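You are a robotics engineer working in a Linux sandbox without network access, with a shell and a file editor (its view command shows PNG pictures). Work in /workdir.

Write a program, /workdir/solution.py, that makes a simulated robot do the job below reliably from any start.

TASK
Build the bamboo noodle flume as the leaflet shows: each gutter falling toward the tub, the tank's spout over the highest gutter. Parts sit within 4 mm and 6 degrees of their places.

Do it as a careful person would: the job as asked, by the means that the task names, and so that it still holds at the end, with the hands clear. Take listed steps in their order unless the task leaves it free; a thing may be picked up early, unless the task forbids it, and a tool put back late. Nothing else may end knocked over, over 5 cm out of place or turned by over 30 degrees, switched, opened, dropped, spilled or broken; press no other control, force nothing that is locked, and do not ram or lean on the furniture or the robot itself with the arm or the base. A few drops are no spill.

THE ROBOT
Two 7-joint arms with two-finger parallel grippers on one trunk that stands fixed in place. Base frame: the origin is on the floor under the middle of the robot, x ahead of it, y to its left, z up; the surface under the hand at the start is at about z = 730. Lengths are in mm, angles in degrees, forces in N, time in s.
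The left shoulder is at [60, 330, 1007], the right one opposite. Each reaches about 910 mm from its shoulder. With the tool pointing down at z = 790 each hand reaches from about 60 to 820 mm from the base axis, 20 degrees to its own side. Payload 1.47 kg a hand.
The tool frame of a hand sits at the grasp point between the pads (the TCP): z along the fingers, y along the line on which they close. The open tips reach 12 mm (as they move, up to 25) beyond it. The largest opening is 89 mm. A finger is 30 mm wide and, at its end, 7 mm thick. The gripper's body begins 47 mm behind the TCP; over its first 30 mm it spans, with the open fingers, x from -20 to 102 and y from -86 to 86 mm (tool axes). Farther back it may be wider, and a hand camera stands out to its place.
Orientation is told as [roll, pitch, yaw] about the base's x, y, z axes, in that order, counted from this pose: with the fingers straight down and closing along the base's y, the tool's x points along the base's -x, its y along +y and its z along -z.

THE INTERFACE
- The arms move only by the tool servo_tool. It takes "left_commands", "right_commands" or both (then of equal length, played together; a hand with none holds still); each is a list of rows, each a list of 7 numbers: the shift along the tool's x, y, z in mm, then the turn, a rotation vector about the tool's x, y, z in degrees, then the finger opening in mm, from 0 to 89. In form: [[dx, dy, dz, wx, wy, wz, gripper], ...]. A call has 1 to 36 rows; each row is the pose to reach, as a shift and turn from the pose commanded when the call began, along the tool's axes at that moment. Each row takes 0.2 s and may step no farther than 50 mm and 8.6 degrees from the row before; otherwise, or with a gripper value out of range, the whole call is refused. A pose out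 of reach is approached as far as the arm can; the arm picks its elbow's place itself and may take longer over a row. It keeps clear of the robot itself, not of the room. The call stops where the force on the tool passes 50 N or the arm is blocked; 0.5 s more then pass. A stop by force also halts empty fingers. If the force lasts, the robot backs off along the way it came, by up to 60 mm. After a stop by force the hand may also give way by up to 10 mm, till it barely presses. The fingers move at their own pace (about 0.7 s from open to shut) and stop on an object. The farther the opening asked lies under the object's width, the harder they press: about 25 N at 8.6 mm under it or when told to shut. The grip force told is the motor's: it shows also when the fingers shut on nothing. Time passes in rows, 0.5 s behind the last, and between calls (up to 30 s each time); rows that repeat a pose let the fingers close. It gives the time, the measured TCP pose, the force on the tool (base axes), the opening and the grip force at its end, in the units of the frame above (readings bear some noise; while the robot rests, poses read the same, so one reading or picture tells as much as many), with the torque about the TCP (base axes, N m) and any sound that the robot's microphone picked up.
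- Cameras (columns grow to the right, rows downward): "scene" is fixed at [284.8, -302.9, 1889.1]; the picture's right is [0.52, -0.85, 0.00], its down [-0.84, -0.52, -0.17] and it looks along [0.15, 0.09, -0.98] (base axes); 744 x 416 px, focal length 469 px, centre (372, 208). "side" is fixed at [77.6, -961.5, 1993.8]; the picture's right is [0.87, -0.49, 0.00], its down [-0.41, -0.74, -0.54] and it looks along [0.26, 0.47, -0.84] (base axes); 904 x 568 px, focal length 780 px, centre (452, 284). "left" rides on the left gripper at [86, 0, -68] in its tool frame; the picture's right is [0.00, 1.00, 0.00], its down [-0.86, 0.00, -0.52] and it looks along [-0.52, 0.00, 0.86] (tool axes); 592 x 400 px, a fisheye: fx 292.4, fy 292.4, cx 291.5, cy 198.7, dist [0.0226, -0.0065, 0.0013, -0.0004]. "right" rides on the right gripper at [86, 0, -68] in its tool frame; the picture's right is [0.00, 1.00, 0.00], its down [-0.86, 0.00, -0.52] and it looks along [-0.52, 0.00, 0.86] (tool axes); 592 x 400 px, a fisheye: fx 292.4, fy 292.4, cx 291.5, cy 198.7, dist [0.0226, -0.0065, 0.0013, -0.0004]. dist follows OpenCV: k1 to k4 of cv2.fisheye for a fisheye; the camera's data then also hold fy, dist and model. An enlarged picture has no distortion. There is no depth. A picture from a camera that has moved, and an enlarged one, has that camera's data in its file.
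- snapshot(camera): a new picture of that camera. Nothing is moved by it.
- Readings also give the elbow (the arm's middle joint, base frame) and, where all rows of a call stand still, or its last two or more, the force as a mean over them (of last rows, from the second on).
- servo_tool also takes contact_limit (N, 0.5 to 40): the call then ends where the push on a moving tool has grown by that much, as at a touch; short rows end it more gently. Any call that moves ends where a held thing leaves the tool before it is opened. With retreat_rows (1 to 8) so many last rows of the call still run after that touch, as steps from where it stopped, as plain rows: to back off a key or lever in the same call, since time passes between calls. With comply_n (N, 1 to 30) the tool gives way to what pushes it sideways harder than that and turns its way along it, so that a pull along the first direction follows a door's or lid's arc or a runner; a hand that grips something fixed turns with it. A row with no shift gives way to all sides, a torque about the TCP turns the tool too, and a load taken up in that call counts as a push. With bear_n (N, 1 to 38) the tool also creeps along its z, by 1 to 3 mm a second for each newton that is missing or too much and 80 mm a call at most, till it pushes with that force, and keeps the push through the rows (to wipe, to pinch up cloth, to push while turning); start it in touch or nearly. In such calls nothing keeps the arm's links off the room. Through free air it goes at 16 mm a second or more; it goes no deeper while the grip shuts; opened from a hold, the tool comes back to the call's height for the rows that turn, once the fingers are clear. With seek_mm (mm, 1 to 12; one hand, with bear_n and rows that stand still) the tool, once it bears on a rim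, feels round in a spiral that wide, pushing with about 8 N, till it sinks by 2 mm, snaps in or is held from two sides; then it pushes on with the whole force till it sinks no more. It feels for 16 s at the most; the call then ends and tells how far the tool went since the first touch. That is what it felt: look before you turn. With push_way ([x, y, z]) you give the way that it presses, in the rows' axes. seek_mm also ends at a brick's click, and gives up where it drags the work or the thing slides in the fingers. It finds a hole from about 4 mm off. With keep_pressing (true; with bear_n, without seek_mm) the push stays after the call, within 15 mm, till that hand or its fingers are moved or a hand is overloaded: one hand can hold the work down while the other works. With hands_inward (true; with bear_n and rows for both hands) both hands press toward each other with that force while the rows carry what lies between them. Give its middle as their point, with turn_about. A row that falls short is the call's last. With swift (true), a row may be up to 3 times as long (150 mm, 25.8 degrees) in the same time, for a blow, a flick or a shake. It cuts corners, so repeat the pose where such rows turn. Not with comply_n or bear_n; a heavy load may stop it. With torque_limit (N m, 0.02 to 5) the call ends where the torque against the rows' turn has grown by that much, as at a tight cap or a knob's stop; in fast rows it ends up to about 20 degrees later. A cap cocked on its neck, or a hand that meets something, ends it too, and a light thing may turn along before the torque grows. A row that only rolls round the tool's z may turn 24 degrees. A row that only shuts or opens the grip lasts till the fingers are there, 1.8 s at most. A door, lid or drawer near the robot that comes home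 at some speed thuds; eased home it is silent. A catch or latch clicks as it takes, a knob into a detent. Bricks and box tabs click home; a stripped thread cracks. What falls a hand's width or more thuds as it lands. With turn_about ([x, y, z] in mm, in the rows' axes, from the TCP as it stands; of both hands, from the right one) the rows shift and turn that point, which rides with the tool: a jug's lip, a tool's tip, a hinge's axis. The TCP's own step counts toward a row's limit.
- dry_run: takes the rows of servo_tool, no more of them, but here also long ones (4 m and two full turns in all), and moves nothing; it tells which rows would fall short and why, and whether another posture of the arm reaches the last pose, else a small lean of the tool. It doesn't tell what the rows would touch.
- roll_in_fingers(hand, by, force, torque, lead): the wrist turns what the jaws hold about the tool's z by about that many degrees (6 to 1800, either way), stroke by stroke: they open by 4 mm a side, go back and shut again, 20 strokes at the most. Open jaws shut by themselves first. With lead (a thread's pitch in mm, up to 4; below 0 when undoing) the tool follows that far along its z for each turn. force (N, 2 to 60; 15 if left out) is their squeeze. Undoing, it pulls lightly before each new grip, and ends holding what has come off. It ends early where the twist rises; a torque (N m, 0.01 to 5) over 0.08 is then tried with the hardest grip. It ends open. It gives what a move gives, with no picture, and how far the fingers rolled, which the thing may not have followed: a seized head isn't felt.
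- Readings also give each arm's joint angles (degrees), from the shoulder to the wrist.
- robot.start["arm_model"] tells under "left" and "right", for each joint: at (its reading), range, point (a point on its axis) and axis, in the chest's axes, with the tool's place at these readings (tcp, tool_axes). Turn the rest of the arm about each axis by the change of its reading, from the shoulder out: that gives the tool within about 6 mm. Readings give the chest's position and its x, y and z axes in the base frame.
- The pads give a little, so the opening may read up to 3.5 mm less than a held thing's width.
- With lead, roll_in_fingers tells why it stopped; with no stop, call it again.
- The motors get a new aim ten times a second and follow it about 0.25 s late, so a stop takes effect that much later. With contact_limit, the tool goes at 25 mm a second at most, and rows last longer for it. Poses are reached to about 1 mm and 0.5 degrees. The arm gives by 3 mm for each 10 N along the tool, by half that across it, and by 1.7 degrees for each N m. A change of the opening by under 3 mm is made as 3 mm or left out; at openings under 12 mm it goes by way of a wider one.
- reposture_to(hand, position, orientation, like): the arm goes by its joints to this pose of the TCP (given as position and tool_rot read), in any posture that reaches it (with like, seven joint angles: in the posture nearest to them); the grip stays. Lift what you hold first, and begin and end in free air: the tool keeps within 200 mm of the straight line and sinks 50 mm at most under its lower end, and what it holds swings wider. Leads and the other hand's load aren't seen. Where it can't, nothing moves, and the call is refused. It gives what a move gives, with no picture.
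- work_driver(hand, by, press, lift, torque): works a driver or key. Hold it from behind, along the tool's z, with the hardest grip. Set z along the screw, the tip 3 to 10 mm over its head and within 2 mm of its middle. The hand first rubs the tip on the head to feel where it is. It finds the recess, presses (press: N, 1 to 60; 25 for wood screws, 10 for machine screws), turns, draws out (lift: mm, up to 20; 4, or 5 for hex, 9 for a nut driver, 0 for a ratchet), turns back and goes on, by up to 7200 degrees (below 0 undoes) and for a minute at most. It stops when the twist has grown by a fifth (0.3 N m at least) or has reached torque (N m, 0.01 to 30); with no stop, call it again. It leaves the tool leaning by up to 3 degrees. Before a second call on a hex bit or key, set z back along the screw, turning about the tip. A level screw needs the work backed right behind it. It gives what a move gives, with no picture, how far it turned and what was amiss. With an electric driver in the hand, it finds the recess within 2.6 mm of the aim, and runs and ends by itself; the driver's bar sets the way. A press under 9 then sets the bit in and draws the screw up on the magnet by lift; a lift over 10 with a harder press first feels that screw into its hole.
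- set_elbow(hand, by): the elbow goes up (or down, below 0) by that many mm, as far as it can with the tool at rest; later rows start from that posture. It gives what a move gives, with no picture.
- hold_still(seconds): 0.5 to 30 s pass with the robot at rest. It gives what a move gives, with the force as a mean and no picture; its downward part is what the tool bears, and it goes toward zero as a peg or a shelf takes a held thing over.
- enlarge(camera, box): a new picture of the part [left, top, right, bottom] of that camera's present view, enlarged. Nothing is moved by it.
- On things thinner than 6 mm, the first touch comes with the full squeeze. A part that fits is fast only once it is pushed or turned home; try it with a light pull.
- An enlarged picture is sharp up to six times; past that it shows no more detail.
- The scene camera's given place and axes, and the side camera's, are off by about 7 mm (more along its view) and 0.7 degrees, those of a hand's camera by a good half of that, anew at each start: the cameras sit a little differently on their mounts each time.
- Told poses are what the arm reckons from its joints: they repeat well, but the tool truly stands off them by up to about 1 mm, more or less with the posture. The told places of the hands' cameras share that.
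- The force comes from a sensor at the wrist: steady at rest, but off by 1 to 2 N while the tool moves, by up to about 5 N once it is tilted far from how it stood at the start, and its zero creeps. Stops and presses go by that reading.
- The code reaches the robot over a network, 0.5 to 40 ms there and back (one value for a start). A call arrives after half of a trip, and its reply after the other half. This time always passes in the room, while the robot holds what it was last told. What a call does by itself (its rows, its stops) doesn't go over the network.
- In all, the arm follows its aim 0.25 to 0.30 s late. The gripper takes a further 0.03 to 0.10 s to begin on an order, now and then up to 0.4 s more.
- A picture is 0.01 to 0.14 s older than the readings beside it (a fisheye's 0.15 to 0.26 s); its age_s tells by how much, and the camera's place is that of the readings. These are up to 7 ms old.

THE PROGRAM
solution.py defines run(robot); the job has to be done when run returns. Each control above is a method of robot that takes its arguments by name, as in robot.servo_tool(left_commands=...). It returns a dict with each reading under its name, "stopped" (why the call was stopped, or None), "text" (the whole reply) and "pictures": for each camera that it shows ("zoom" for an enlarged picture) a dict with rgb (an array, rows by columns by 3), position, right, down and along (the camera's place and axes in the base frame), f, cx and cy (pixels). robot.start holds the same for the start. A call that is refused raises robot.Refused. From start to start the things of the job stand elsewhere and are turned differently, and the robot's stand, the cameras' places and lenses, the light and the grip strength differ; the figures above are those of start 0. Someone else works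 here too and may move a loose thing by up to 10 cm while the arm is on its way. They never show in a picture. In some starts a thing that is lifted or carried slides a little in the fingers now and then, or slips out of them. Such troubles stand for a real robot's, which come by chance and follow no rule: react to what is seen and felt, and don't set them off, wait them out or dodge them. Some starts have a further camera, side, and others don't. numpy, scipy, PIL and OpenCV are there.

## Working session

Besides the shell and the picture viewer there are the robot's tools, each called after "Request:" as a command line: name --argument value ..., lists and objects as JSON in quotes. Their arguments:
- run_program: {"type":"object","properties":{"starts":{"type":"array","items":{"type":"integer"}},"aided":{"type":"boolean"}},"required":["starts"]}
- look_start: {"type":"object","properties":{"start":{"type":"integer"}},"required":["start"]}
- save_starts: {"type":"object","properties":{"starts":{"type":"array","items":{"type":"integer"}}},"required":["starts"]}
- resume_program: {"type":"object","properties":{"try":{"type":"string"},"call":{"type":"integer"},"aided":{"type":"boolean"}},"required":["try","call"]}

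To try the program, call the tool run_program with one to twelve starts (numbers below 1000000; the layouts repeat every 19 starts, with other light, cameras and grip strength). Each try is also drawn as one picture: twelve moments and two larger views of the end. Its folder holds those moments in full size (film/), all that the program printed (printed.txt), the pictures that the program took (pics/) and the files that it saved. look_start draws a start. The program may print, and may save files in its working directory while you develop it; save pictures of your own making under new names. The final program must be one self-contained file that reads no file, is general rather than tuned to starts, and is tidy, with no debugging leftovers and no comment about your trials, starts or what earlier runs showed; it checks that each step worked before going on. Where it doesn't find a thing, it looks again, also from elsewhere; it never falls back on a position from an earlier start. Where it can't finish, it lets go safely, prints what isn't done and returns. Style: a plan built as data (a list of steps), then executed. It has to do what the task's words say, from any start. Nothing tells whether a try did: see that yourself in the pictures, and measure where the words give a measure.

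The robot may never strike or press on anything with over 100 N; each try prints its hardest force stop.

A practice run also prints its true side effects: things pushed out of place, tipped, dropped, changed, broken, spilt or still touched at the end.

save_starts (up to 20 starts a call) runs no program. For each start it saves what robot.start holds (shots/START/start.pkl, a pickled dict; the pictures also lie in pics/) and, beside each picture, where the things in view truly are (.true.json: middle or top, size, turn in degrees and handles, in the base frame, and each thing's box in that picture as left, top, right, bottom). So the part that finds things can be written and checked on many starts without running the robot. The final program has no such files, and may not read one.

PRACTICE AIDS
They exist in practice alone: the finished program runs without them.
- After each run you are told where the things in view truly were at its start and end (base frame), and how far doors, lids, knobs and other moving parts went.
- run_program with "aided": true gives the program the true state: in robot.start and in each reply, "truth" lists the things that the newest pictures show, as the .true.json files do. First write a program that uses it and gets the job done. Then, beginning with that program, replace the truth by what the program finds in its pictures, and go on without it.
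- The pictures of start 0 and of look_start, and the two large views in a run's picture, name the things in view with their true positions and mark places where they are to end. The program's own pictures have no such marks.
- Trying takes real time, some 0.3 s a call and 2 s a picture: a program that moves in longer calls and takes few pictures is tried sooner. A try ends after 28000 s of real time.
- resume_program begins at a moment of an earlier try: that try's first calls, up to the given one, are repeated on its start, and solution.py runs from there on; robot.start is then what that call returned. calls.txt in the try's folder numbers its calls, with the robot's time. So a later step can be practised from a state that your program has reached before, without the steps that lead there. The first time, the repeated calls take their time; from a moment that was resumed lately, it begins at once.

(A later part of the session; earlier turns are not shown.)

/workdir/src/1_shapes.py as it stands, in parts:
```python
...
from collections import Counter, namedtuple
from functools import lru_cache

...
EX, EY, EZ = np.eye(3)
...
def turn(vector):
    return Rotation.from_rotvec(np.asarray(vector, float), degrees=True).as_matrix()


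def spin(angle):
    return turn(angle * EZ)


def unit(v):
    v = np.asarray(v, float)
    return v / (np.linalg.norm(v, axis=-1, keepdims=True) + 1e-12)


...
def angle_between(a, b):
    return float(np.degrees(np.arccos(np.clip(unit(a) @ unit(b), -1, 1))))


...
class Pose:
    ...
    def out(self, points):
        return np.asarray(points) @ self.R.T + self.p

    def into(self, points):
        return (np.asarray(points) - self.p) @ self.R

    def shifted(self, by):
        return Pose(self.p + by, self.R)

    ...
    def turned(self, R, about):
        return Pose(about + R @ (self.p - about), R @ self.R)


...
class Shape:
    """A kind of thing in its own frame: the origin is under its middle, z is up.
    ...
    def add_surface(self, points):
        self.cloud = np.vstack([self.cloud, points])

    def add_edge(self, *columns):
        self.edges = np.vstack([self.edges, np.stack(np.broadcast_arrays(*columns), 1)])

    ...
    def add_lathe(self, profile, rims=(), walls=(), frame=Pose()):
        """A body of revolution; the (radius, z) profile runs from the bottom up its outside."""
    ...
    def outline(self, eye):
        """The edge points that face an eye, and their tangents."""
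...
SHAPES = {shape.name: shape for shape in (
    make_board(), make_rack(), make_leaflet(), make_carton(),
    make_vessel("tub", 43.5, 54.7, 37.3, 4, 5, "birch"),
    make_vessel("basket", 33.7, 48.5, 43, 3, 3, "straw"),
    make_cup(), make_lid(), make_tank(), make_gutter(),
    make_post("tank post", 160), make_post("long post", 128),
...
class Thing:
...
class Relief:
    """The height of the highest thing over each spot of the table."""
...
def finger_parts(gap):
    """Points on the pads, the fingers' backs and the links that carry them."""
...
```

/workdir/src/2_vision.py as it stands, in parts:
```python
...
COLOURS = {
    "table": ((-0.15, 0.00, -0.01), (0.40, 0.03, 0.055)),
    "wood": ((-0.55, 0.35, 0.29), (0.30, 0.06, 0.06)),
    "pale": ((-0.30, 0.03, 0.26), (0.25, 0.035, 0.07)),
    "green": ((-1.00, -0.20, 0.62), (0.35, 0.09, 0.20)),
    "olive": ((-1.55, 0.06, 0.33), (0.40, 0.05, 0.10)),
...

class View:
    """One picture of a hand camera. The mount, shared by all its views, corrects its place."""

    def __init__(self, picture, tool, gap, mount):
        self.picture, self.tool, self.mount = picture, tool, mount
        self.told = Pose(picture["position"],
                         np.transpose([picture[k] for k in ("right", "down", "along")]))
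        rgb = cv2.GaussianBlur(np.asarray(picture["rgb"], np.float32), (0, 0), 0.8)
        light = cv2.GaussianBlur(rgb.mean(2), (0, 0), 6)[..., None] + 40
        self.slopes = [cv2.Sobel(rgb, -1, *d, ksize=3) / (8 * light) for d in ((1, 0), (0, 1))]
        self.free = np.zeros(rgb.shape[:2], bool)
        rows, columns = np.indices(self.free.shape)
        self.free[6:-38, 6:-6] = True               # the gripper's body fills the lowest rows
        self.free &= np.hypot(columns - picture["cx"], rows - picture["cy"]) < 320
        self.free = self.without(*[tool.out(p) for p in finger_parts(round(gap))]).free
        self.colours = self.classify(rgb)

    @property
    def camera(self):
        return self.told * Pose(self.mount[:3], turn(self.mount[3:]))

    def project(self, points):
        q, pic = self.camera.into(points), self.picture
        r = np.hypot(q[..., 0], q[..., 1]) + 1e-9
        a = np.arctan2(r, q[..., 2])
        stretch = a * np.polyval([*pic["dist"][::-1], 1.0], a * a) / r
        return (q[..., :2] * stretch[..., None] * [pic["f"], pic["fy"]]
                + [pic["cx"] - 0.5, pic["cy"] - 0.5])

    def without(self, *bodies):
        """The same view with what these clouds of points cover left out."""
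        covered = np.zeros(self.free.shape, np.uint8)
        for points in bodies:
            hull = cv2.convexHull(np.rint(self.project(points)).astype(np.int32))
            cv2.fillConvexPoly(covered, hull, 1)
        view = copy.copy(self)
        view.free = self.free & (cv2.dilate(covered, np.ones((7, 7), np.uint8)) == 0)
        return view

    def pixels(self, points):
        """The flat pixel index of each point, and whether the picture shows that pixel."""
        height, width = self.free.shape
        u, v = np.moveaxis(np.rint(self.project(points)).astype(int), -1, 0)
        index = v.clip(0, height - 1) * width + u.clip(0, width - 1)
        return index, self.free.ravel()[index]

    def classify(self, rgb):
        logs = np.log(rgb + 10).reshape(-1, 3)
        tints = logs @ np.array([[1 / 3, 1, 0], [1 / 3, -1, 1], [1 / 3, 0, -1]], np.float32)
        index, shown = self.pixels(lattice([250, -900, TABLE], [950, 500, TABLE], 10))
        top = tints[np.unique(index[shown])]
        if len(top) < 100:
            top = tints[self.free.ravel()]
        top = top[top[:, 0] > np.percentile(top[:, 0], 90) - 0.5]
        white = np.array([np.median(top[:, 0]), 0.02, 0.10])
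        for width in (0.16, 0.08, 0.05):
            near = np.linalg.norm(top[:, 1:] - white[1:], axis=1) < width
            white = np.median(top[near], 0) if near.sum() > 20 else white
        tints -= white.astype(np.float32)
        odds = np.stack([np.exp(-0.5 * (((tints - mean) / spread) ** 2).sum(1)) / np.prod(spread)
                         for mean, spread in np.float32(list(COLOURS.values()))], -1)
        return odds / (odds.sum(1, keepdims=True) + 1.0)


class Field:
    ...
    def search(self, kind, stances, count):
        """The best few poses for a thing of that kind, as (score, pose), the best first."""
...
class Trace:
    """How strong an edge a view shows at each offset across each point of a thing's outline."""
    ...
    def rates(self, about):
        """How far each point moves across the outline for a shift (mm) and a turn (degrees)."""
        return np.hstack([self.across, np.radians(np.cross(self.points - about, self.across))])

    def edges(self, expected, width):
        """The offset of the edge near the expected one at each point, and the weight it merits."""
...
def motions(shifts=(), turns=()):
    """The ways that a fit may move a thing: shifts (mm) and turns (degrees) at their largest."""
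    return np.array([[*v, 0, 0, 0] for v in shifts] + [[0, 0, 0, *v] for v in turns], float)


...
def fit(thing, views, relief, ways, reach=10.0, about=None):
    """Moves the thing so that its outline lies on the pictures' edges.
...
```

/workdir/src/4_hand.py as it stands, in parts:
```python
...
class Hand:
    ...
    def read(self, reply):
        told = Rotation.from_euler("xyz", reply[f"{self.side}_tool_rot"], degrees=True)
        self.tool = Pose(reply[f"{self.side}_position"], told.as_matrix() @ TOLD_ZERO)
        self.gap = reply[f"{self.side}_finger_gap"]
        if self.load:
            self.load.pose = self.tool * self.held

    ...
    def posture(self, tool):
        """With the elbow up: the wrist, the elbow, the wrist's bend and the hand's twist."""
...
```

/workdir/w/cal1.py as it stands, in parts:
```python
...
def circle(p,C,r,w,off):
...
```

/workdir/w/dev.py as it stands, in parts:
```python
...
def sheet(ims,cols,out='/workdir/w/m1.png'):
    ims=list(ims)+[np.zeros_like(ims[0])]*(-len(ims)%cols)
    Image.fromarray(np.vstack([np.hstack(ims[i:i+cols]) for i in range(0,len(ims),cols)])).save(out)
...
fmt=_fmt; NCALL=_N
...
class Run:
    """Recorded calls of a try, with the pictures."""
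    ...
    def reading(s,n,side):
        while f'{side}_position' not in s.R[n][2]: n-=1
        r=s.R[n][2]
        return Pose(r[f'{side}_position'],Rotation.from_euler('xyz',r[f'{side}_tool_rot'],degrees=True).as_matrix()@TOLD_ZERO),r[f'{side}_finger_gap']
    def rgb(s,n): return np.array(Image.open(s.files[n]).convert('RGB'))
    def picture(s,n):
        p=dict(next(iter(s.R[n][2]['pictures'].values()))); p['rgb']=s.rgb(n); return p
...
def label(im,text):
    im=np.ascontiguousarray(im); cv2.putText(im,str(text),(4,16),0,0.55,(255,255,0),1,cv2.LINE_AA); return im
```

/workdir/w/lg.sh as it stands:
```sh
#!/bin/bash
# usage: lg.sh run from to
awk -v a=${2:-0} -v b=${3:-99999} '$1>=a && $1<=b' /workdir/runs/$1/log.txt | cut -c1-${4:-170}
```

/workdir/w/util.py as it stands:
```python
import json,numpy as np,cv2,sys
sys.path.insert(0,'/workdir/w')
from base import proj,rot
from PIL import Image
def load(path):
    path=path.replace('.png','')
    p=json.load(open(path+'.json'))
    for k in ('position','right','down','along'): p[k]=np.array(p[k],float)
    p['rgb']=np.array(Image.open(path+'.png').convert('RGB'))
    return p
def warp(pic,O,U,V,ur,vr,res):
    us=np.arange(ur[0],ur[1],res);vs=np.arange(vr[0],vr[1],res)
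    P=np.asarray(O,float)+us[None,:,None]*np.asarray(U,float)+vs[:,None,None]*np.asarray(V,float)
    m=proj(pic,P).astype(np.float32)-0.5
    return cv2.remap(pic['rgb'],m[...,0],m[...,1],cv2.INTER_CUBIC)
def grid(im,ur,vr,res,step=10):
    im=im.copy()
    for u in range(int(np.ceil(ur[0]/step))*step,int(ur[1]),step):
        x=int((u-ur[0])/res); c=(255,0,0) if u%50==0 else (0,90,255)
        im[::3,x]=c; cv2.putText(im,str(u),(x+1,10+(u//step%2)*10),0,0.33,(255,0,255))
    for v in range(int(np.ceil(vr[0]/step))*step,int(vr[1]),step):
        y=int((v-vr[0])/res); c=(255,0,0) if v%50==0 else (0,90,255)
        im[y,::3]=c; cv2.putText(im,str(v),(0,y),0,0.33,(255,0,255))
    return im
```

```bash
cd /workdir && OMP_NUM_THREADS=1 python3 - <<'E'
exec(open('/workdir/w/dev.py').read())
def dump(name,a,b,side):
    r=Run(name)
    for n in range(a,b):
        nm,kw,rep=r.R[n]
        if nm=='servo_tool':
            t0,_=r.reading(n-1,side); t,_=r.reading(n,side); rows=kw.get(side+'_commands')
            if not rows: continue
            g=t0*Pose(rows[-1][:3],turn(rows[-1][3:6]))
            print(n,len(rows),fmt(t0),'->',fmt(g),'got',fmt(t),rep[side+'_joint angles'],[l[:200] for l in rep['text'].split('\n') if not l.startswith(('left_','right_','chest','clock','right joints','left joints'))])
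dump('010_start2',1300,1314,'right'); dump('010_start3',698,709,'right')
E
w/lg.sh 010_start2 1290 1314 | grep -v robot:;  w/lg.sh 010_start2 335 375 | grep -v robot:; w/lg.sh 010_start9 725 775 | grep -v robot:
```

```text
1300 2 (568,-110,836 h90 l1 r-7) -> (568,-110,876 h90 l1 r-7) got (568,-110,876 h90 l1 r-7) [141.0, -80.1, -80.8, 106.1, -84.1, 92.8, -21.7] []
1301 14 (568,-110,876 h90 l1 r-7) -> (550,-128,901 h22 l20 r0) got (550,-128,902 h22 l20 r0) [126.9, -81.3, -77.1, 123.0, -90.5, 82.8, 49.4] []
1302 2 (550,-128,902 h22 l20 r0) -> (550,-128,902 h22 l20 r0) got (550,-128,902 h22 l20 r0) [127.0, -81.3, -77.1, 122.9, -90.5, 82.8, 49.4] []
1305 12 (550,-128,902 h22 l20 r0) -> (526,120,894 h44 l20 r0) got (527,120,894 h44 l20 r-0) [167.3, -79.1, -84.7, 96.0, -91.8, 79.1, 41.1] []
1308 4 (526,120,894 h44 l20 r-0) -> (558,150,945 h48 l10 r0) got (543,135,930 h46 l15 r0) [175.4, -71.3, -88.4, 81.4, -79.7, 81.5, 32.3] ['right hand out of reach, approached as far as the arm can: row 3 (row 3: joint 1 at its end (1 is at the shoulder); short by 18.0 mm and 3.0 degrees)']
1309 2 (543,135,930 h46 l15 r0) -> (526,119,894 h44 l20 r0) got (526,119,893 h44 l20 r0) [166.5, -72.9, -89.8, 96.5, -85.6, 72.8, 40.7] []
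1310 2 (526,119,893 h44 l20 r0) -> (526,119,893 h44 l20 r0) got (525,119,893 h44 l20 r0) [166.5, -72.9, -89.8, 96.5, -85.6, 72.8, 40.7] []
1313 5 (526,119,893 h44 l20 r0) -> (557,150,870 h24 l10 r0) got (542,135,871 h34 l15 r0) [175.5, -76.3, -90.9, 85.0, -87.1, 80.1, 47.2] ['right hand out of reach, approached as far as the arm can: row 3 (row 3: joint 1 at its end (1 is at the shoulder); short by 5.0 mm and 2.0 degrees)']
698 1 (642,-200,774 h12 l15 r0) -> (642,-200,774 h12 l15 r0) got (642,-200,774 h12 l15 r0) [31.3, 33.7, -18.6, 112.2, 24.9, 22.3, -16.9] []
701 1 (642,-200,774 h12 l15 r0) -> (644,-197,768 h12 l15 r1) got (646,-198,773 h12 l15 r1) [30.4, 34.2, -17.8, 111.2, 25.5, 22.4, -17.4] []
702 1 (646,-198,773 h12 l15 r1) -> (644,-197,773 h12 l15 r1) got (646,-198,773 h12 l16 r1) [30.5, 34.1, -17.8, 111.6, 25.6, 21.8, -17.4] []
703 1 (646,-198,773 h12 l16 r1) -> (644,-197,773 h12 l16 r1) got (645,-197,773 h12 l16 r1) [30.8, 33.9, -17.7, 112.0, 25.6, 21.3, -17.3] []
704 1 (645,-197,773 h12 l16 r1) -> (644,-197,773 h12 l16 r1) got (644,-196,773 h12 l16 r1) [30.8, 33.9, -17.7, 112.0, 25.6, 21.4, -17.3] []
707 1 (644,-196,773 h12 l16 r1) -> (642,-197,764 h12 l17 r2) got (644,-196,773 h12 l18 r1) [29.3, 33.3, -15.7, 113.6, 27.3, 18.3, -19.5] []
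708 4 (644,-196,773 h12 l18 r1) -> (644,-196,878 h12 l18 r1) got (640,-197,863 h12 l17 r1) [34.3, 22.4, -22.7, 113.1, 18.3, 30.6, -12.3] []
1294 load cup 0.97 [0.3 0.4 -0.9] [0.7 -0.8 -0.0]
1294 board 1.00 [-0.6 -0.9 -0.6]
1297 lowered cup True 3.66 [-0.7 0.3] (0, 0)
1304 verify first cup 0.92 [1.0 0.4 2.3] [1.4 0.4 -0.0]
1307 confirm <cup [558.5 150.8 730.0] y0.0 t0> 1.00 [-0.8 -0.5 0.0] 0.95
1307 plan second cup right 1.06 True (558,150,786 h48 l10 r0) (592,-249,796 h6 l10 r0)
1308 TROUBLE second cup the right arm didn't arrive (out of reach)
1312 confirm <cup [558.5 150.7 730.0] y0.0 t0> 1.00 [0.0 -0.1 0.0] 0.95
1312 plan second cup right 1.17 True (557,150,786 h24 l10 r0) (592,-249,796 h6 l10 r0)
1313 TROUBLE second cup the right arm didn't arrive (out of reach)
 337 verify post 3 1.00 [1.0 -0.6 1.7] [-0.3 0.1 -0.0]
 340 confirm <short post [366.1 -272.2 730.0] y0.0 t0> 0.92 [-0.4 -0.3 0.0] 0.97
 340 plan post 2 right 1.07 True (368,-272,779 h12 l-15 r0) (661,-280,786 h-66 l-15 r0)
 344 absent <gutter [426.3 -397.2 730.0] y-89.7 t0> 0.21
 352 found <gutter [426.3 -397.5 730.0] y-89.8 t0> 1.25
 352 TROUBLE post 2 things were moved
 355 confirm <short post [366.1 -272.1 730.0] y0.0 t0> 0.96 [0.0 0.1 0.0] 0.98
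 355 plan post 2 right 1.21 True (368,-272,779 h-12 l-15 r0) (661,-280,786 h-66 l-15 r0)
 359 absent <gutter [436.2 -197.0 730.0] y-89.0 t0> 0.08
 367 found <gutter [436.0 -197.0 730.0] y-89.0 t0> 1.27
 367 TROUBLE post 2 things were moved
 370 confirm <short post [366.0 -272.3 730.0] y0.0 t0> 0.93 [-0.1 -0.3 0.0] 0.98
 370 plan post 2 right 1.23 True (367,-271,779 h36 l-15 r0) (661,-280,786 h-66 l-15 r0)
 374 confirm <short post [366.6 -271.9 730.0] y0.0 t0> 0.79 [0.5 0.4 0.0] 0.98
 725 load lid 0.73 [-1.8 -0.1 1.7] [-0.3 7.4 -0.0]
 725 board 0.99 [0.2 0.2 0.5]
 729 lowered lid True 8.51 [1.8 -3.1] [1.6 -2.8]
 732 load lid 0.77 [2.3 0.1 -2.1] [0.2 -8.0 -0.0]
 732 board 1.00 [0.1 0.3 0.1]
 735 load lid 0.77 [-2.3 -0.0 2.5] [-0.0 8.1 -0.0]
 735 board 1.00 [0.4 0.3 0.4]
 738 load lid 0.78 [1.4 -0.3 -1.4] [-0.2 -3.7 0.0]
 738 board 0.99 [-0.0 0.1 0.2]
 741 lowered lid True 10.57 [3.3 -0.4] [3.2 -0.0]
 747 load lid 0.81 [1.5 0.0 -1.4] [-0.1 -4.6 0.0]
 748 TROUBLE lid the left arm didn't arrive (stopped in row 1 (left hand): the force on the tool passed its limit at 50 N (the readings are from after the stop); the comm
 752 confirm <lid [520.6 312.1 863.9] y-2.2 t16> 0.83 [0.0 0.0 0.0] None
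 752 plan lid left 0.01 True (531,311,901 h-2 l-16 r0) (543,51,999 h-30 l-0 r0)
 757 absent <lid [517.1 311.8 908.3] y-2.1 t43> 0.00
 763 found <lid [564.4 297.2 730.0] y0.0 t0> 1.25
 766 load lid 0.23 [-2.0 -0.7 -9.0] [0.1 -4.8 -0.0]
 768 lowered lid False -4.10 [0.1 -0.2] (0, 0)
 770 TROUBLE lid things were moved
 774 confirm <lid [564.1 296.8 730.0] y0.0 t0> 0.97 [-0.3 -0.4 0.0] 0.99
 774 plan lid left 0.14 True (564,297,769 h-24 l-0 r0) (543,51,999 h-30 l-0 r0)
```

```bash
cd /workdir && OMP_NUM_THREADS=1 python3 - <<'E'
exec(open('/workdir/w/dev.py').read())
class Fake: pass
for name in ('010_start0','010_start2','010_start3','010_start9'):
    r=Run(name); f=Fake(); f.start=r.R[0][2]
    for side in ('left','right'):
        h=Hand(f,side); out=[]; last=None
        for n,(nm,kw,rep) in enumerate(r.R):
            if nm=='servo_tool' and side+'_commands' in kw and n>4:
                t,_=r.reading(n,side); w,e,b,tw=h.posture(t); E=np.array(rep[side+'_elbow'])
                ah=unit(w-h.shoulder); up=unit(EZ-ah[2]*ah); lat=np.cross(up,ah)
                sw=np.degrees(np.arctan2((E-h.shoulder)@lat,(E-h.shoulder)@up))
                if last is None or abs(sw-last)>14: out.append(f'{n}:{sw:.0f}'); last=sw
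        print(name,side,' '.join(out)[:900])
print(r.R[0][2]['arm_model']['right'])
E
```

```text
010_start0 left 5:-27 8:-56 11:-41 14:-19 51:-37 58:-59 64:-37 65:-9 161:-39 221:-17 857:-75 858:-53 870:-71 876:-40 955:-64 964:-41 988:-64 997:-41 1021:-64 1030:-40 1054:-63 1063:-40 1152:21 1153:-1 1187:-21 1193:-1 1196:-17 1217:2 1221:23 1255:9 1263:-6 1985:8 2012:26
010_start0 right 19:-6 31:16 34:-29 37:0 328:17 331:-7 556:13 565:-4 842:11 850:39 853:-18 886:15 891:-0 906:-42 910:-17 924:-1 928:13 931:-14 932:20 947:-7 950:61 953:28 969:8 972:-20 975:0 981:52 984:18 1005:-19 1008:1 1014:52 1017:19 1038:-21 1041:1 1047:-26 1050:-79 1068:-99 1074:-77 1077:-61 1083:-103 1086:-60 1105:-74 1140:-57 1144:-81 1147:-30 1150:-79 1224:-61 1233:-78 1253:-117 2014:-91 2038:-73
010_start2 left 5:-26 8:-56 11:-40 14:-19 52:47 58:20 64:-7 65:13 150:-8 154:6 1126:25 1267:5 1277:19
010_start2 right 19:-6 31:16 34:-29 37:2 142:-20 145:-2 149:-17 181:-0 267:-20 268:20 287:-26 298:-10 302:33 334:14 338:-30 341:-16 346:-37 350:-4 353:-29 356:-12 361:-27 365:-2 368:-29 371:-14 376:6 379:-23 380:43 538:-11 542:3 548:-12 559:3 563:25 625:5 629:-13 642:19 849:-12 874:2 878:22 932:6 951:21 961:2 971:-18 985:-39 1008:-11 1012:-36 1018:14 1022:-0 1030:-34 1050:-76 1053:-47 1056:-65 1057:-100 1282:-84 1319:-67 1324:-81 1329:-66 1335:-91
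010_start3 left 5:-27 8:-56 11:-41 14:-19 51:-40 59:-62 65:-43 66:-8 182:-40 203:-16 206:42 207:66 1078:48 1115:66 1116:90 1182:66 1225:51 1228:81 1232:65 1233:92
010_start3 right 19:-6 31:15 34:-30 37:0 181:-25 208:-6 320:11 328:-7 345:11 396:-9 414:11 426:-8 430:7 446:24 708:10 734:-6 750:10 920:-13 967:2 1076:-31 1077:-49 1117:-25 1118:5 1132:20 1138:4 1176:-12 1180:-45 1238:-70 1247:-50
010_start9 left 5:-27 8:-56 11:-40 14:-19 51:-36 58:-58 64:-34 65:-9 138:-39 194:-17 497:16 500:35 525:-23 529:-58 532:2 550:17 562:2 758:-12 761:4 817:-14 824:18 838:32 861:16 865:-19 866:-0
010_start9 right 19:-6 31:16 34:-29 37:0 391:19 394:-0 397:-22 405:-2 495:-30 878:-6 908:-25
{'at': [79.32, -35.4, -44.69, 118.96, -23.99, 88.02, -138.67], 'range': [[-175.0, 175.0], [-116.0, 118.0], [-175.0, 175.0], [-3.0, 181.0], [-175.0, 175.0], [-95.0, 178.0], [-175.0, 175.0]], 'point': [[60.0, -330.0, 0.0], [60.0, -330.0, 0.0], [28.6, -496.8, 238.8], [70.5, -473.7, 260.5], [350.2, -269.8, 319.4], [350.2, -269.8, 319.4], [407.3, -219.6, 222.4]], 'axis': [[0.0, 0.0, 1.0], [-0.9827, 0.1853, 0.0], [-0.1073, -0.5692, 0.8151], [-0.5924, 0.6951, 0.4074], [0.7506, 0.6599, -0.0344], [-0.6602, 0.7511, 0.0012], [-0.0007, 0.001, -1.0]], 'slides': [False, False, False, False, False, False, False], 'tcp': [407.1, -219.4, 72.6], 'tool_axes': [[-1.0, 0.0002, 0.0007], [0.0002, 1.0, 0.001], [-0.0007, 0.001, -1.0]]}
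```

```bash
cd /workdir && cp -r src w/src_v1 && python3 - <<'E'
import re
s=open('/workdir/src/2_vision.py').read()
old=s[s.index('class View:'):s.index('    def pixels(self, points):')]
new='''class View:
    """A picture of a hand camera, whole or enlarged. The mount, which all views of that camera
    share, corrects the place that the picture tells."""

    def __init__(self, picture, tool, gap, mount):
        self.picture, self.tool, self.mount = picture, tool, mount
        self.told = Pose(picture["position"],
                         np.transpose([picture[k] for k in ("right", "down", "along")]))
        self.rgb = cv2.GaussianBlur(np.asarray(picture["rgb"], np.float32), (0, 0), 0.8)
        light = cv2.GaussianBlur(self.rgb.mean(2), (0, 0), 6)[..., None] + 40
        self.slopes = [cv2.Sobel(self.rgb, -1, *d, ksize=3) / (8 * light) for d in ((1, 0), (0, 1))]
        rows, columns = np.indices(self.rgb.shape[:2])
        right, down = (columns - picture["cx"]) / picture["f"], (rows - picture["cy"]) / picture["f"]
        self.free = np.pad(np.ones(np.subtract(rows.shape, 12), bool), 6)
        if "dist" in picture:                       # the gripper's body fills the lowest rows
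            self.free &= (down < 0.555) & (np.hypot(right, down) < 1.09)
        else:
            self.free &= down < 0.64
        self.free = self.without(*[tool.out(p) for p in finger_parts(round(gap))]).free

    @property
    def camera(self):
        return self.told * Pose(self.mount[:3], turn(self.mount[3:]))

    def project(self, points):
        q, pic = self.camera.into(points), self.picture
        centre = [pic["cx"] - 0.5, pic["cy"] - 0.5]
        if "dist" not in pic:
            return q[..., :2] / q[..., 2:].clip(5) * pic["f"] + centre
        r = np.hypot(q[..., 0], q[..., 1]) + 1e-9
        a = np.arctan2(r, q[..., 2])
        stretch = a * np.polyval([*pic["dist"][::-1], 1.0], a * a) / r
        return q[..., :2] * stretch[..., None] * [pic["f"], pic["fy"]] + centre

    def without(self, *bodies):
        """The same view with what these clouds of points cover left out."""
        covered = np.zeros(self.free.shape, np.uint8)
        for points in bodies:
            hull = cv2.convexHull(np.rint(self.project(points)).astype(np.int32))
            cv2.fillConvexPoly(covered, hull, 1)
        view, rim = copy.copy(self), 2 * int(2 + self.picture["f"] / 200) + 1
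        view.free = self.free & (cv2.dilate(covered, np.ones((rim, rim), np.uint8)) == 0)
        return view

'''
s=s.replace(old,new)
s=s.replace('''    def classify(self, rgb):
        logs = np.log(rgb + 10).reshape(-1, 3)''','''    @cached_property
    def colours(self):
        """For each pixel, the likelihood of each of the COLOURS."""
        logs = np.log(self.rgb + 10).reshape(-1, 3)''')
open('/workdir/src/2_vision.py','w').write(s)
s=open('/workdir/src/1_shapes.py').read()
s=s.replace('from functools import lru_cache','from functools import cached_property, lru_cache')
open('/workdir/src/1_shapes.py','w').write(s)
E
cat >> w/dev.py <<'E'
def draw(v,things,s=1,relief=None,col=(255,0,255)):
    im=v.picture['rgb'].copy() if s==1 else cv2.resize(v.picture['rgb'],None,fx=s,fy=s,interpolation=cv2.INTER_CUBIC)
    for t in things:
        tr=Trace(v,t,relief or Relief([]),3)
        for u in (v.project(tr.points)+.5)*s-.5: cv2.circle(im,(int(u[0]*16),int(u[1]*16)),22,col,-1,cv2.LINE_AA,4)
    return im
def held_at(r,n):
    """Nominal held pose from the HELD note before call n."""
    l=[l for l in r.log if ' HELD ' in l and int(l.split()[0])<=n][-1]; a=re.findall(r'\[([^\]]*)\]',l)
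    return Pose(np.array(a[0].split(),float),turn(np.array(a[1].split(),float)))
E
OMP_NUM_THREADS=1 python3 - <<'E'
exec(open('/workdir/w/dev.py').read())
r=Run('011_start2')
print([n for n in r.files if r.R[n][0]=='enlarge'])
ims=[]
for n,k in ((88,'short post'),(286,'short post'),(453,'tank post'),(325,'gutter'),(575,'tank'),(688,'lid'),(808,'cup'),(459,'tank post')):
    v=r.view(n); t=Thing(k,v.tool*held_at(r,n)); im=draw(v,[t]); im[~v.free]=im[~v.free]*0.6+np.array([0,0,60]); ims.append(label(cv2.resize(im,(480,480),interpolation=cv2.INTER_AREA),n))
sheet(ims,4); print('ok')
E
```

```text
[71, 72, 77, 88, 94, 171, 264, 268, 272, 286, 292, 304, 308, 314, 325, 332, 428, 432, 439, 453, 459, 538, 553, 557, 561, 575, 580, 655, 670, 674, 678, 688, 694, 772, 787, 791, 798, 808, 814, 895, 908, 913]
ok
```

View /workdir/w/m1.png

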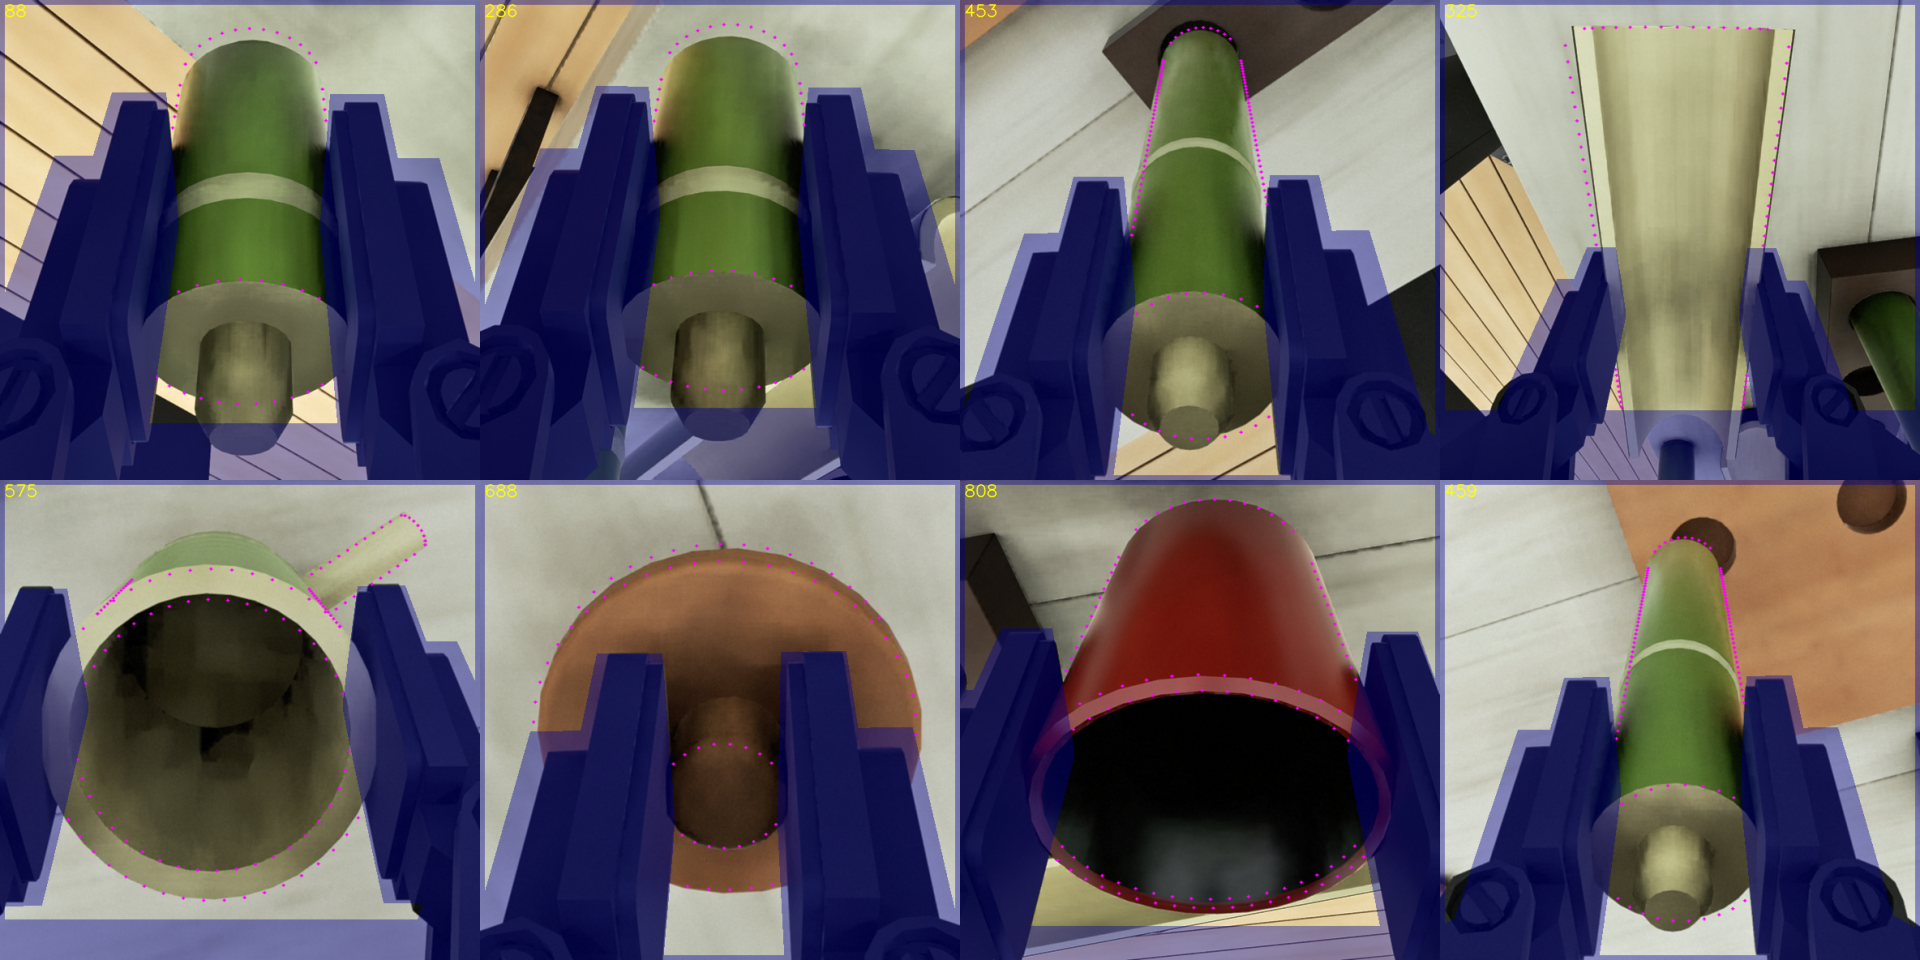

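```bash
cd /workdir && cat > w/bundle.py <<'E'
exec(open('/workdir/w/dev.py').read())
class T_:
    def __init__(s,shape,pose): s.shape,s.pose=shape,pose
    @property
    def middle(s): return s.pose.out(s.shape.height/2*EZ)
def bundle(make,theta,free,obs,iters=(2.0,1.2,0.8,0.5,0.4,0.3,0.3),reach0=6):
    """obs: list of [view, pose, key]; make(theta,key)->shape"""
    theta=dict(theta)
    for o in obs:   # coarse pose first
        t=T_(make(theta,o[2]),o[1]); W=motions(4*np.eye(3),3*np.eye(3) if t.shape.period else 3*o[1].R.T[:2])
        if reach0: q=fit(t,[o[0]],Relief([]),W,reach0); o[1]=t.pose
    for width in iters:
        nf=len(free); N=nf+6*len(obs); H=np.zeros((N,N)); g=np.zeros(N); stats=[]
        shapes={k:[make(theta,k)]+[make({**theta,f:theta[f]+1e-4},k) for f in free] for k in {o[2] for o in obs}}
        for i,(v,pose,key) in enumerate(obs):
            sh=shapes[key]; t=T_(sh[0],pose); tr=Trace(v,t,Relief([]),3.0)
            if not len(tr.points): continue
            eye=pose.into(v.camera.p); P0=pose.out(sh[0].outline(eye)[0])
            idx=[np.argmin(np.linalg.norm(P0-p,axis=1)) for p in tr.points]
            J=np.zeros((len(idx),N))
            for j in range(nf):
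                P1=pose.out(sh[j+1].outline(eye)[0])
                if len(P1)==len(P0): J[:,j]=((P1-P0)[idx]*tr.across).sum(1)/1e-4
            J[:,nf+6*i:nf+6*i+6]=tr.rates(t.middle)
            off,w=tr.edges(0.0,width); w=w/(1+(off/(0.6*width))**2)/tr.sigma**2
            H+=J.T*w@J; g+=J.T@(w*off); stats.append(round(float(np.mean(np.abs(off)<0.3)),2))
        H+=np.diag([0.5]*nf+[0.3]*(N-nf)); x=np.linalg.solve(H,g)
        for j,f in enumerate(free): theta[f]+=x[j]
        for i,o in enumerate(obs):
            d=x[nf+6*i:nf+6*i+6]; o[1]=o[1].turned(turn(d[3:]),o[1].out(shapes[o[2]][0].height/2*EZ)).shifted(d[:3])
    sd=np.sqrt(np.diag(np.linalg.inv(H)))
    print(' '.join(f'{f}={theta[f]:.2f}±{sd[j]:.2f}' for j,f in enumerate(free))); print(stats)
    return theta
def showfit(make,theta,obs,cols=4,size=470):
    sheet([label(cv2.resize(draw(v,[T_(make(theta,k),p)]),(size,size),interpolation=cv2.INTER_AREA),k) for v,p,k in obs],cols)
def inhand(r,n,key,holder=None,slide=0):
    v=r.view(n); tool=r.reading(n,holder)[0] if holder else v.tool
    if holder:
        gap=r.reading(n,holder)[1]; v=v.without(*[tool.out(p) for p in finger_parts(round(gap))])
    p=tool*held_at(r,n); return [v,p.shifted(-slide*p.R[:,2]),key]
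E
cat > w/b_post.py <<'E'
exec(open('/workdir/w/bundle.py').read())
def mk(t,L):
    s=Shape('p'); cap=L-t['peg']; n=t[f'n{L}']
    s.add_lathe([(0,0),(t['rf'],0),(t['R'],t['c']),(t['R'],n-t['w']),(t['R'],n+t['w']),(t['R'],cap),(t['rp'],cap),(t['rp'],L-t['pc']),(t['rt'],L),(0,L)],rims=(1,2,3,4,5,8),walls=(2,4,6))
    return s
th=dict(R=13.7,rf=11.7,c=2.5,n64=33,n160=92,w=2,peg=10.5,rp=5.6,pc=3,rt=3.8)
a=Run('011_start0'); b=Run('011_start2')
obs=[inhand(b,88,64),inhand(b,286,64),inhand(b,94,64),inhand(b,453,160),inhand(b,459,160),inhand(a,300,160),inhand(a,92,64,slide=3),inhand(a,125,64,slide=4),
 inhand(a,101,64,'right',4),inhand(a,108,64,'right',4),inhand(a,115,64,'right',4),inhand(a,306,160)]
th=bundle(mk,th,list(th),obs)
showfit(mk,th,obs)
E
OMP_NUM_THREADS=1 python3 w/b_post.py
```

```text
R=13.99±0.02 rf=11.98±0.04 c=3.04±0.04 n64=35.03±0.05 n160=94.74±0.11 w=0.39±0.04 peg=11.03±0.03 rp=5.97±0.03 pc=3.00±1.41 rt=4.02±0.02
[0.86, 0.78, 0.78, 0.89, 0.88, 0.81, 0.85, 0.83, 0.95, 0.93, 0.88, 0.89]
```

```bash
cd /workdir && cat > w/prof.py <<'E'
exec(open('/workdir/w/bundle.py').read())
# greenness profile along the near generator of a post
def mk(t,L):
    s=Shape('p'); cap=L-11
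    s.add_lathe([(0,0),(12,0),(14,3),(14,cap),(6,cap),(6,L-3),(4,L),(0,L)],rims=(1,2,3,6),walls=(2,4)); return s
def profile(o):
    v,p,L=o; eye=p.into(v.camera.p); d=unit(eye*[1,1,0]); zs=np.arange(0,L-8,0.1)
    u=np.float32(v.project(p.out(14*d+zs[:,None]*EZ)))[None]; c=np.log(cv2.remap(v.rgb,u,None,cv2.INTER_LINEAR)[0]+10)
    g=c[:,1]-(c[:,0]+c[:,2])/2; dg=np.gradient(gaussian_filter1d(g,2))
    from scipy.signal import find_peaks
    k,_=find_peaks(np.abs(dg),height=0.25*np.abs(dg).max(),distance=8); print(L,[(round(zs[i],1),int(np.sign(dg[i]))) for i in k])
a=Run('011_start0'); b=Run('011_start2')
obs=[inhand(b,88,64),inhand(b,286,64),inhand(b,453,160),inhand(b,459,160),inhand(a,300,160),inhand(a,101,64,'right',4),inhand(a,108,64,'right',4)]
bundle(mk,{},[],obs)
for o in obs: profile(o)
# standing posts in fisheye views
for name in ('010_start3','010_start9','010_start0'):
  r=Run(name)
  for l in r.log:
    m=re.match(r'\s*(\d+) confirm <(long post|medium post|short post|tank post) \[([^\]]*)\]',l)
    if m and int(m[1])<450:
        v=r.view(int(m[1])); p=Pose(np.array(m[3].split(),float)); L=round(SHAPES[m[2]].height)
        if angle_between(v.camera.p-p.out(L/2*EZ),EZ)>25: o=[v,p,L]; fit(T:=T_(mk(0,L),p),[v],Relief([]),motions([3*EX,3*EY]),4); profile([v,T.pose,L])
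E
OMP_NUM_THREADS=1 python3 w/prof.py 2>&1 | sed 's/np.float64//g'
```

```text
[1.0, 0.87, 0.93, 0.93, 0.87, 0.98, 0.99]
64 [((3.0), 1), ((35.3), -1), ((40.2), 1), ((53.0), -1)]
64 [((3.0), 1), ((35.3), -1), ((40.2), 1), ((53.0), -1)]
160 [((94.8), -1), ((100.1), 1), ((148.9), -1)]
160 [((94.6), -1), ((100.0), 1), ((148.8), -1)]
160 [((94.9), -1), ((100.1), 1), ((149.0), -1)]
64 [((3.1), 1), ((35.4), -1), ((40.2), 1), ((53.1), -1)]
64 [((3.1), 1), ((35.3), -1), ((40.1), 1), ((52.8), -1)]
128 [((72.3), -1), ((73.6), -1), ((80.5), 1), ((81.8), 1), ((115.9), -1), ((116.7), -1)]
96 [((10.8), 1), ((12.7), 1), ((53.0), -1), ((54.2), -1), ((60.2), 1), ((61.3), 1), ((83.7), -1), ((84.5), -1)]
64 [((33.9), -1), ((34.8), -1), ((40.9), 1), ((41.9), 1), ((51.8), -1)]
160 [((91.7), -1), ((93.1), -1), ((100.2), 1), ((101.6), 1), ((148.4), -1)]
128 [((72.1), -1), ((73.4), -1), ((80.8), 1), ((81.9), 1), ((116.4), -1)]
128 [((12.1), 1), ((72.9), -1), ((74.2), -1), ((80.4), 1), ((81.5), 1), ((116.5), -1)]
96 [((54.4), -1), ((55.4), -1), ((60.7), 1), ((61.8), 1), ((84.4), -1)]
64 [((34.5), -1), ((36.1), -1), ((40.8), 1), ((42.1), 1), ((50.7), -1), ((51.8), -1)]
64 [((12.3), 1), ((13.3), 1), ((33.8), -1), ((34.8), -1), ((40.6), 1), ((41.4), 1), ((51.6), -1)]
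160 [((91.7), -1), ((93.1), -1), ((100.4), 1), ((101.7), 1), ((148.5), -1)]
128 [((72.1), -1), ((73.4), -1), ((74.4), -1), ((81.0), 1), ((82.1), 1), ((116.5), -1)]
128 [((10.8), 1), ((11.7), 1), ((71.7), -1), ((72.9), -1), ((80.7), 1), ((81.7), 1), ((83.0), 1), ((115.7), -1)]
96 [((53.7), -1), ((54.6), -1), ((60.5), 1), ((61.4), 1), ((62.5), 1), ((84.3), -1)]
64 [((12.2), 1), ((14.1), 1), ((15.5), 1), ((16.6), 1), ((17.4), 1), ((18.2), 1), ((34.5), -1), ((40.9), 1), ((51.8), -1)]
```

```bash
cd /workdir && cat > w/b_gut.py <<'E'
exec(open('/workdir/w/bundle.py').read())
def mk(t,key):
    s=Shape('g',180); frame=Pose([t['x0'],0,t['z0']],turn(t['slope']*EY)); half=t['half']
    a=np.radians(np.linspace(180-t['e2'],360+t['e1'],31)); full=np.stack([0*a,np.cos(a),np.sin(a)],1); arc=full[1::2]
    s.add_surface(frame.out(np.vstack([22*arc+half*EX,22*arc-half*EX])))
    for x in (-40,40): s.add_lathe([(0,0),(t['ri'],0),(t['rs'],0),(t['rs'],14),(t['rs'],15)],rims=(1,2),walls=(2,),frame=Pose(x*EX)) if key=='show' else None
    along=frame.R[:,0]
    for side,d in ((-1,full[0]),(1,full[-1])):
        for rad,facing in ((t['R'],1),(t['r'],-1)):
            s.add_edge(frame.out(np.linspace(-half+2,half-2,40)[:,None]*EX+rad*d),along,EZ,facing*d@frame.R.T if facing>0 else EZ)
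            s.add_edge(frame.out(rad*arc+side*half*EX),np.cross(EX,arc)@frame.R.T,side*along,facing*arc@frame.R.T)
    return s
th=dict(R=22,r=18,half=79.5,slope=3.5,x0=0,z0=38.8,e1=0,e2=0,rs=10.5,ri=6.8)
a=Run('011_start0'); b=Run('011_start2')
def onT(r,n):
    l=[l for l in r.log if ' confirm <gutter' in l and int(l.split()[0])<=n][-1]; m=re.search(r'\[([^\]]*)\] y([-\d.]+)',l)
    return [r.view(n),Pose(np.array(m[1].split(),float),spin(float(m[2]))),'table']
obs=[inhand(a,233,'h'),inhand(a,265,'h'),inhand(b,325,'h'),inhand(a,243,'show','right'),inhand(a,249,'show','right'),inhand(a,255,'show','right'),onT(a,220),onT(b,314)]
th=bundle(mk,th,list(th),obs,iters=(2,2,1.5,1.2,0.8,0.5,0.4,0.3,0.3))
for o in obs[-2:]: print(o[1].p,Rotation.from_matrix(o[1].R).as_euler('ZYX',degrees=True))
showfit(mk,th,obs)
E
OMP_NUM_THREADS=1 python3 w/b_gut.py
```

```text
R=21.57±0.05 r=17.95±0.04 half=79.37±0.14 slope=4.04±0.06 x0=-0.60±0.16 z0=37.77±0.11 e1=-2.56±0.76 e2=0.74±0.37 rs=11.69±0.04 ri=10.29±0.08
[0.9, 0.94, 0.93, 0.94, 0.65, 0.66, 1.0, 1.0]
[ 321.39 -498.3   732.54] [88.6   0.13  0.29]
[416.62  26.57 732.08] [80.28 -0.2  -0.12]
```

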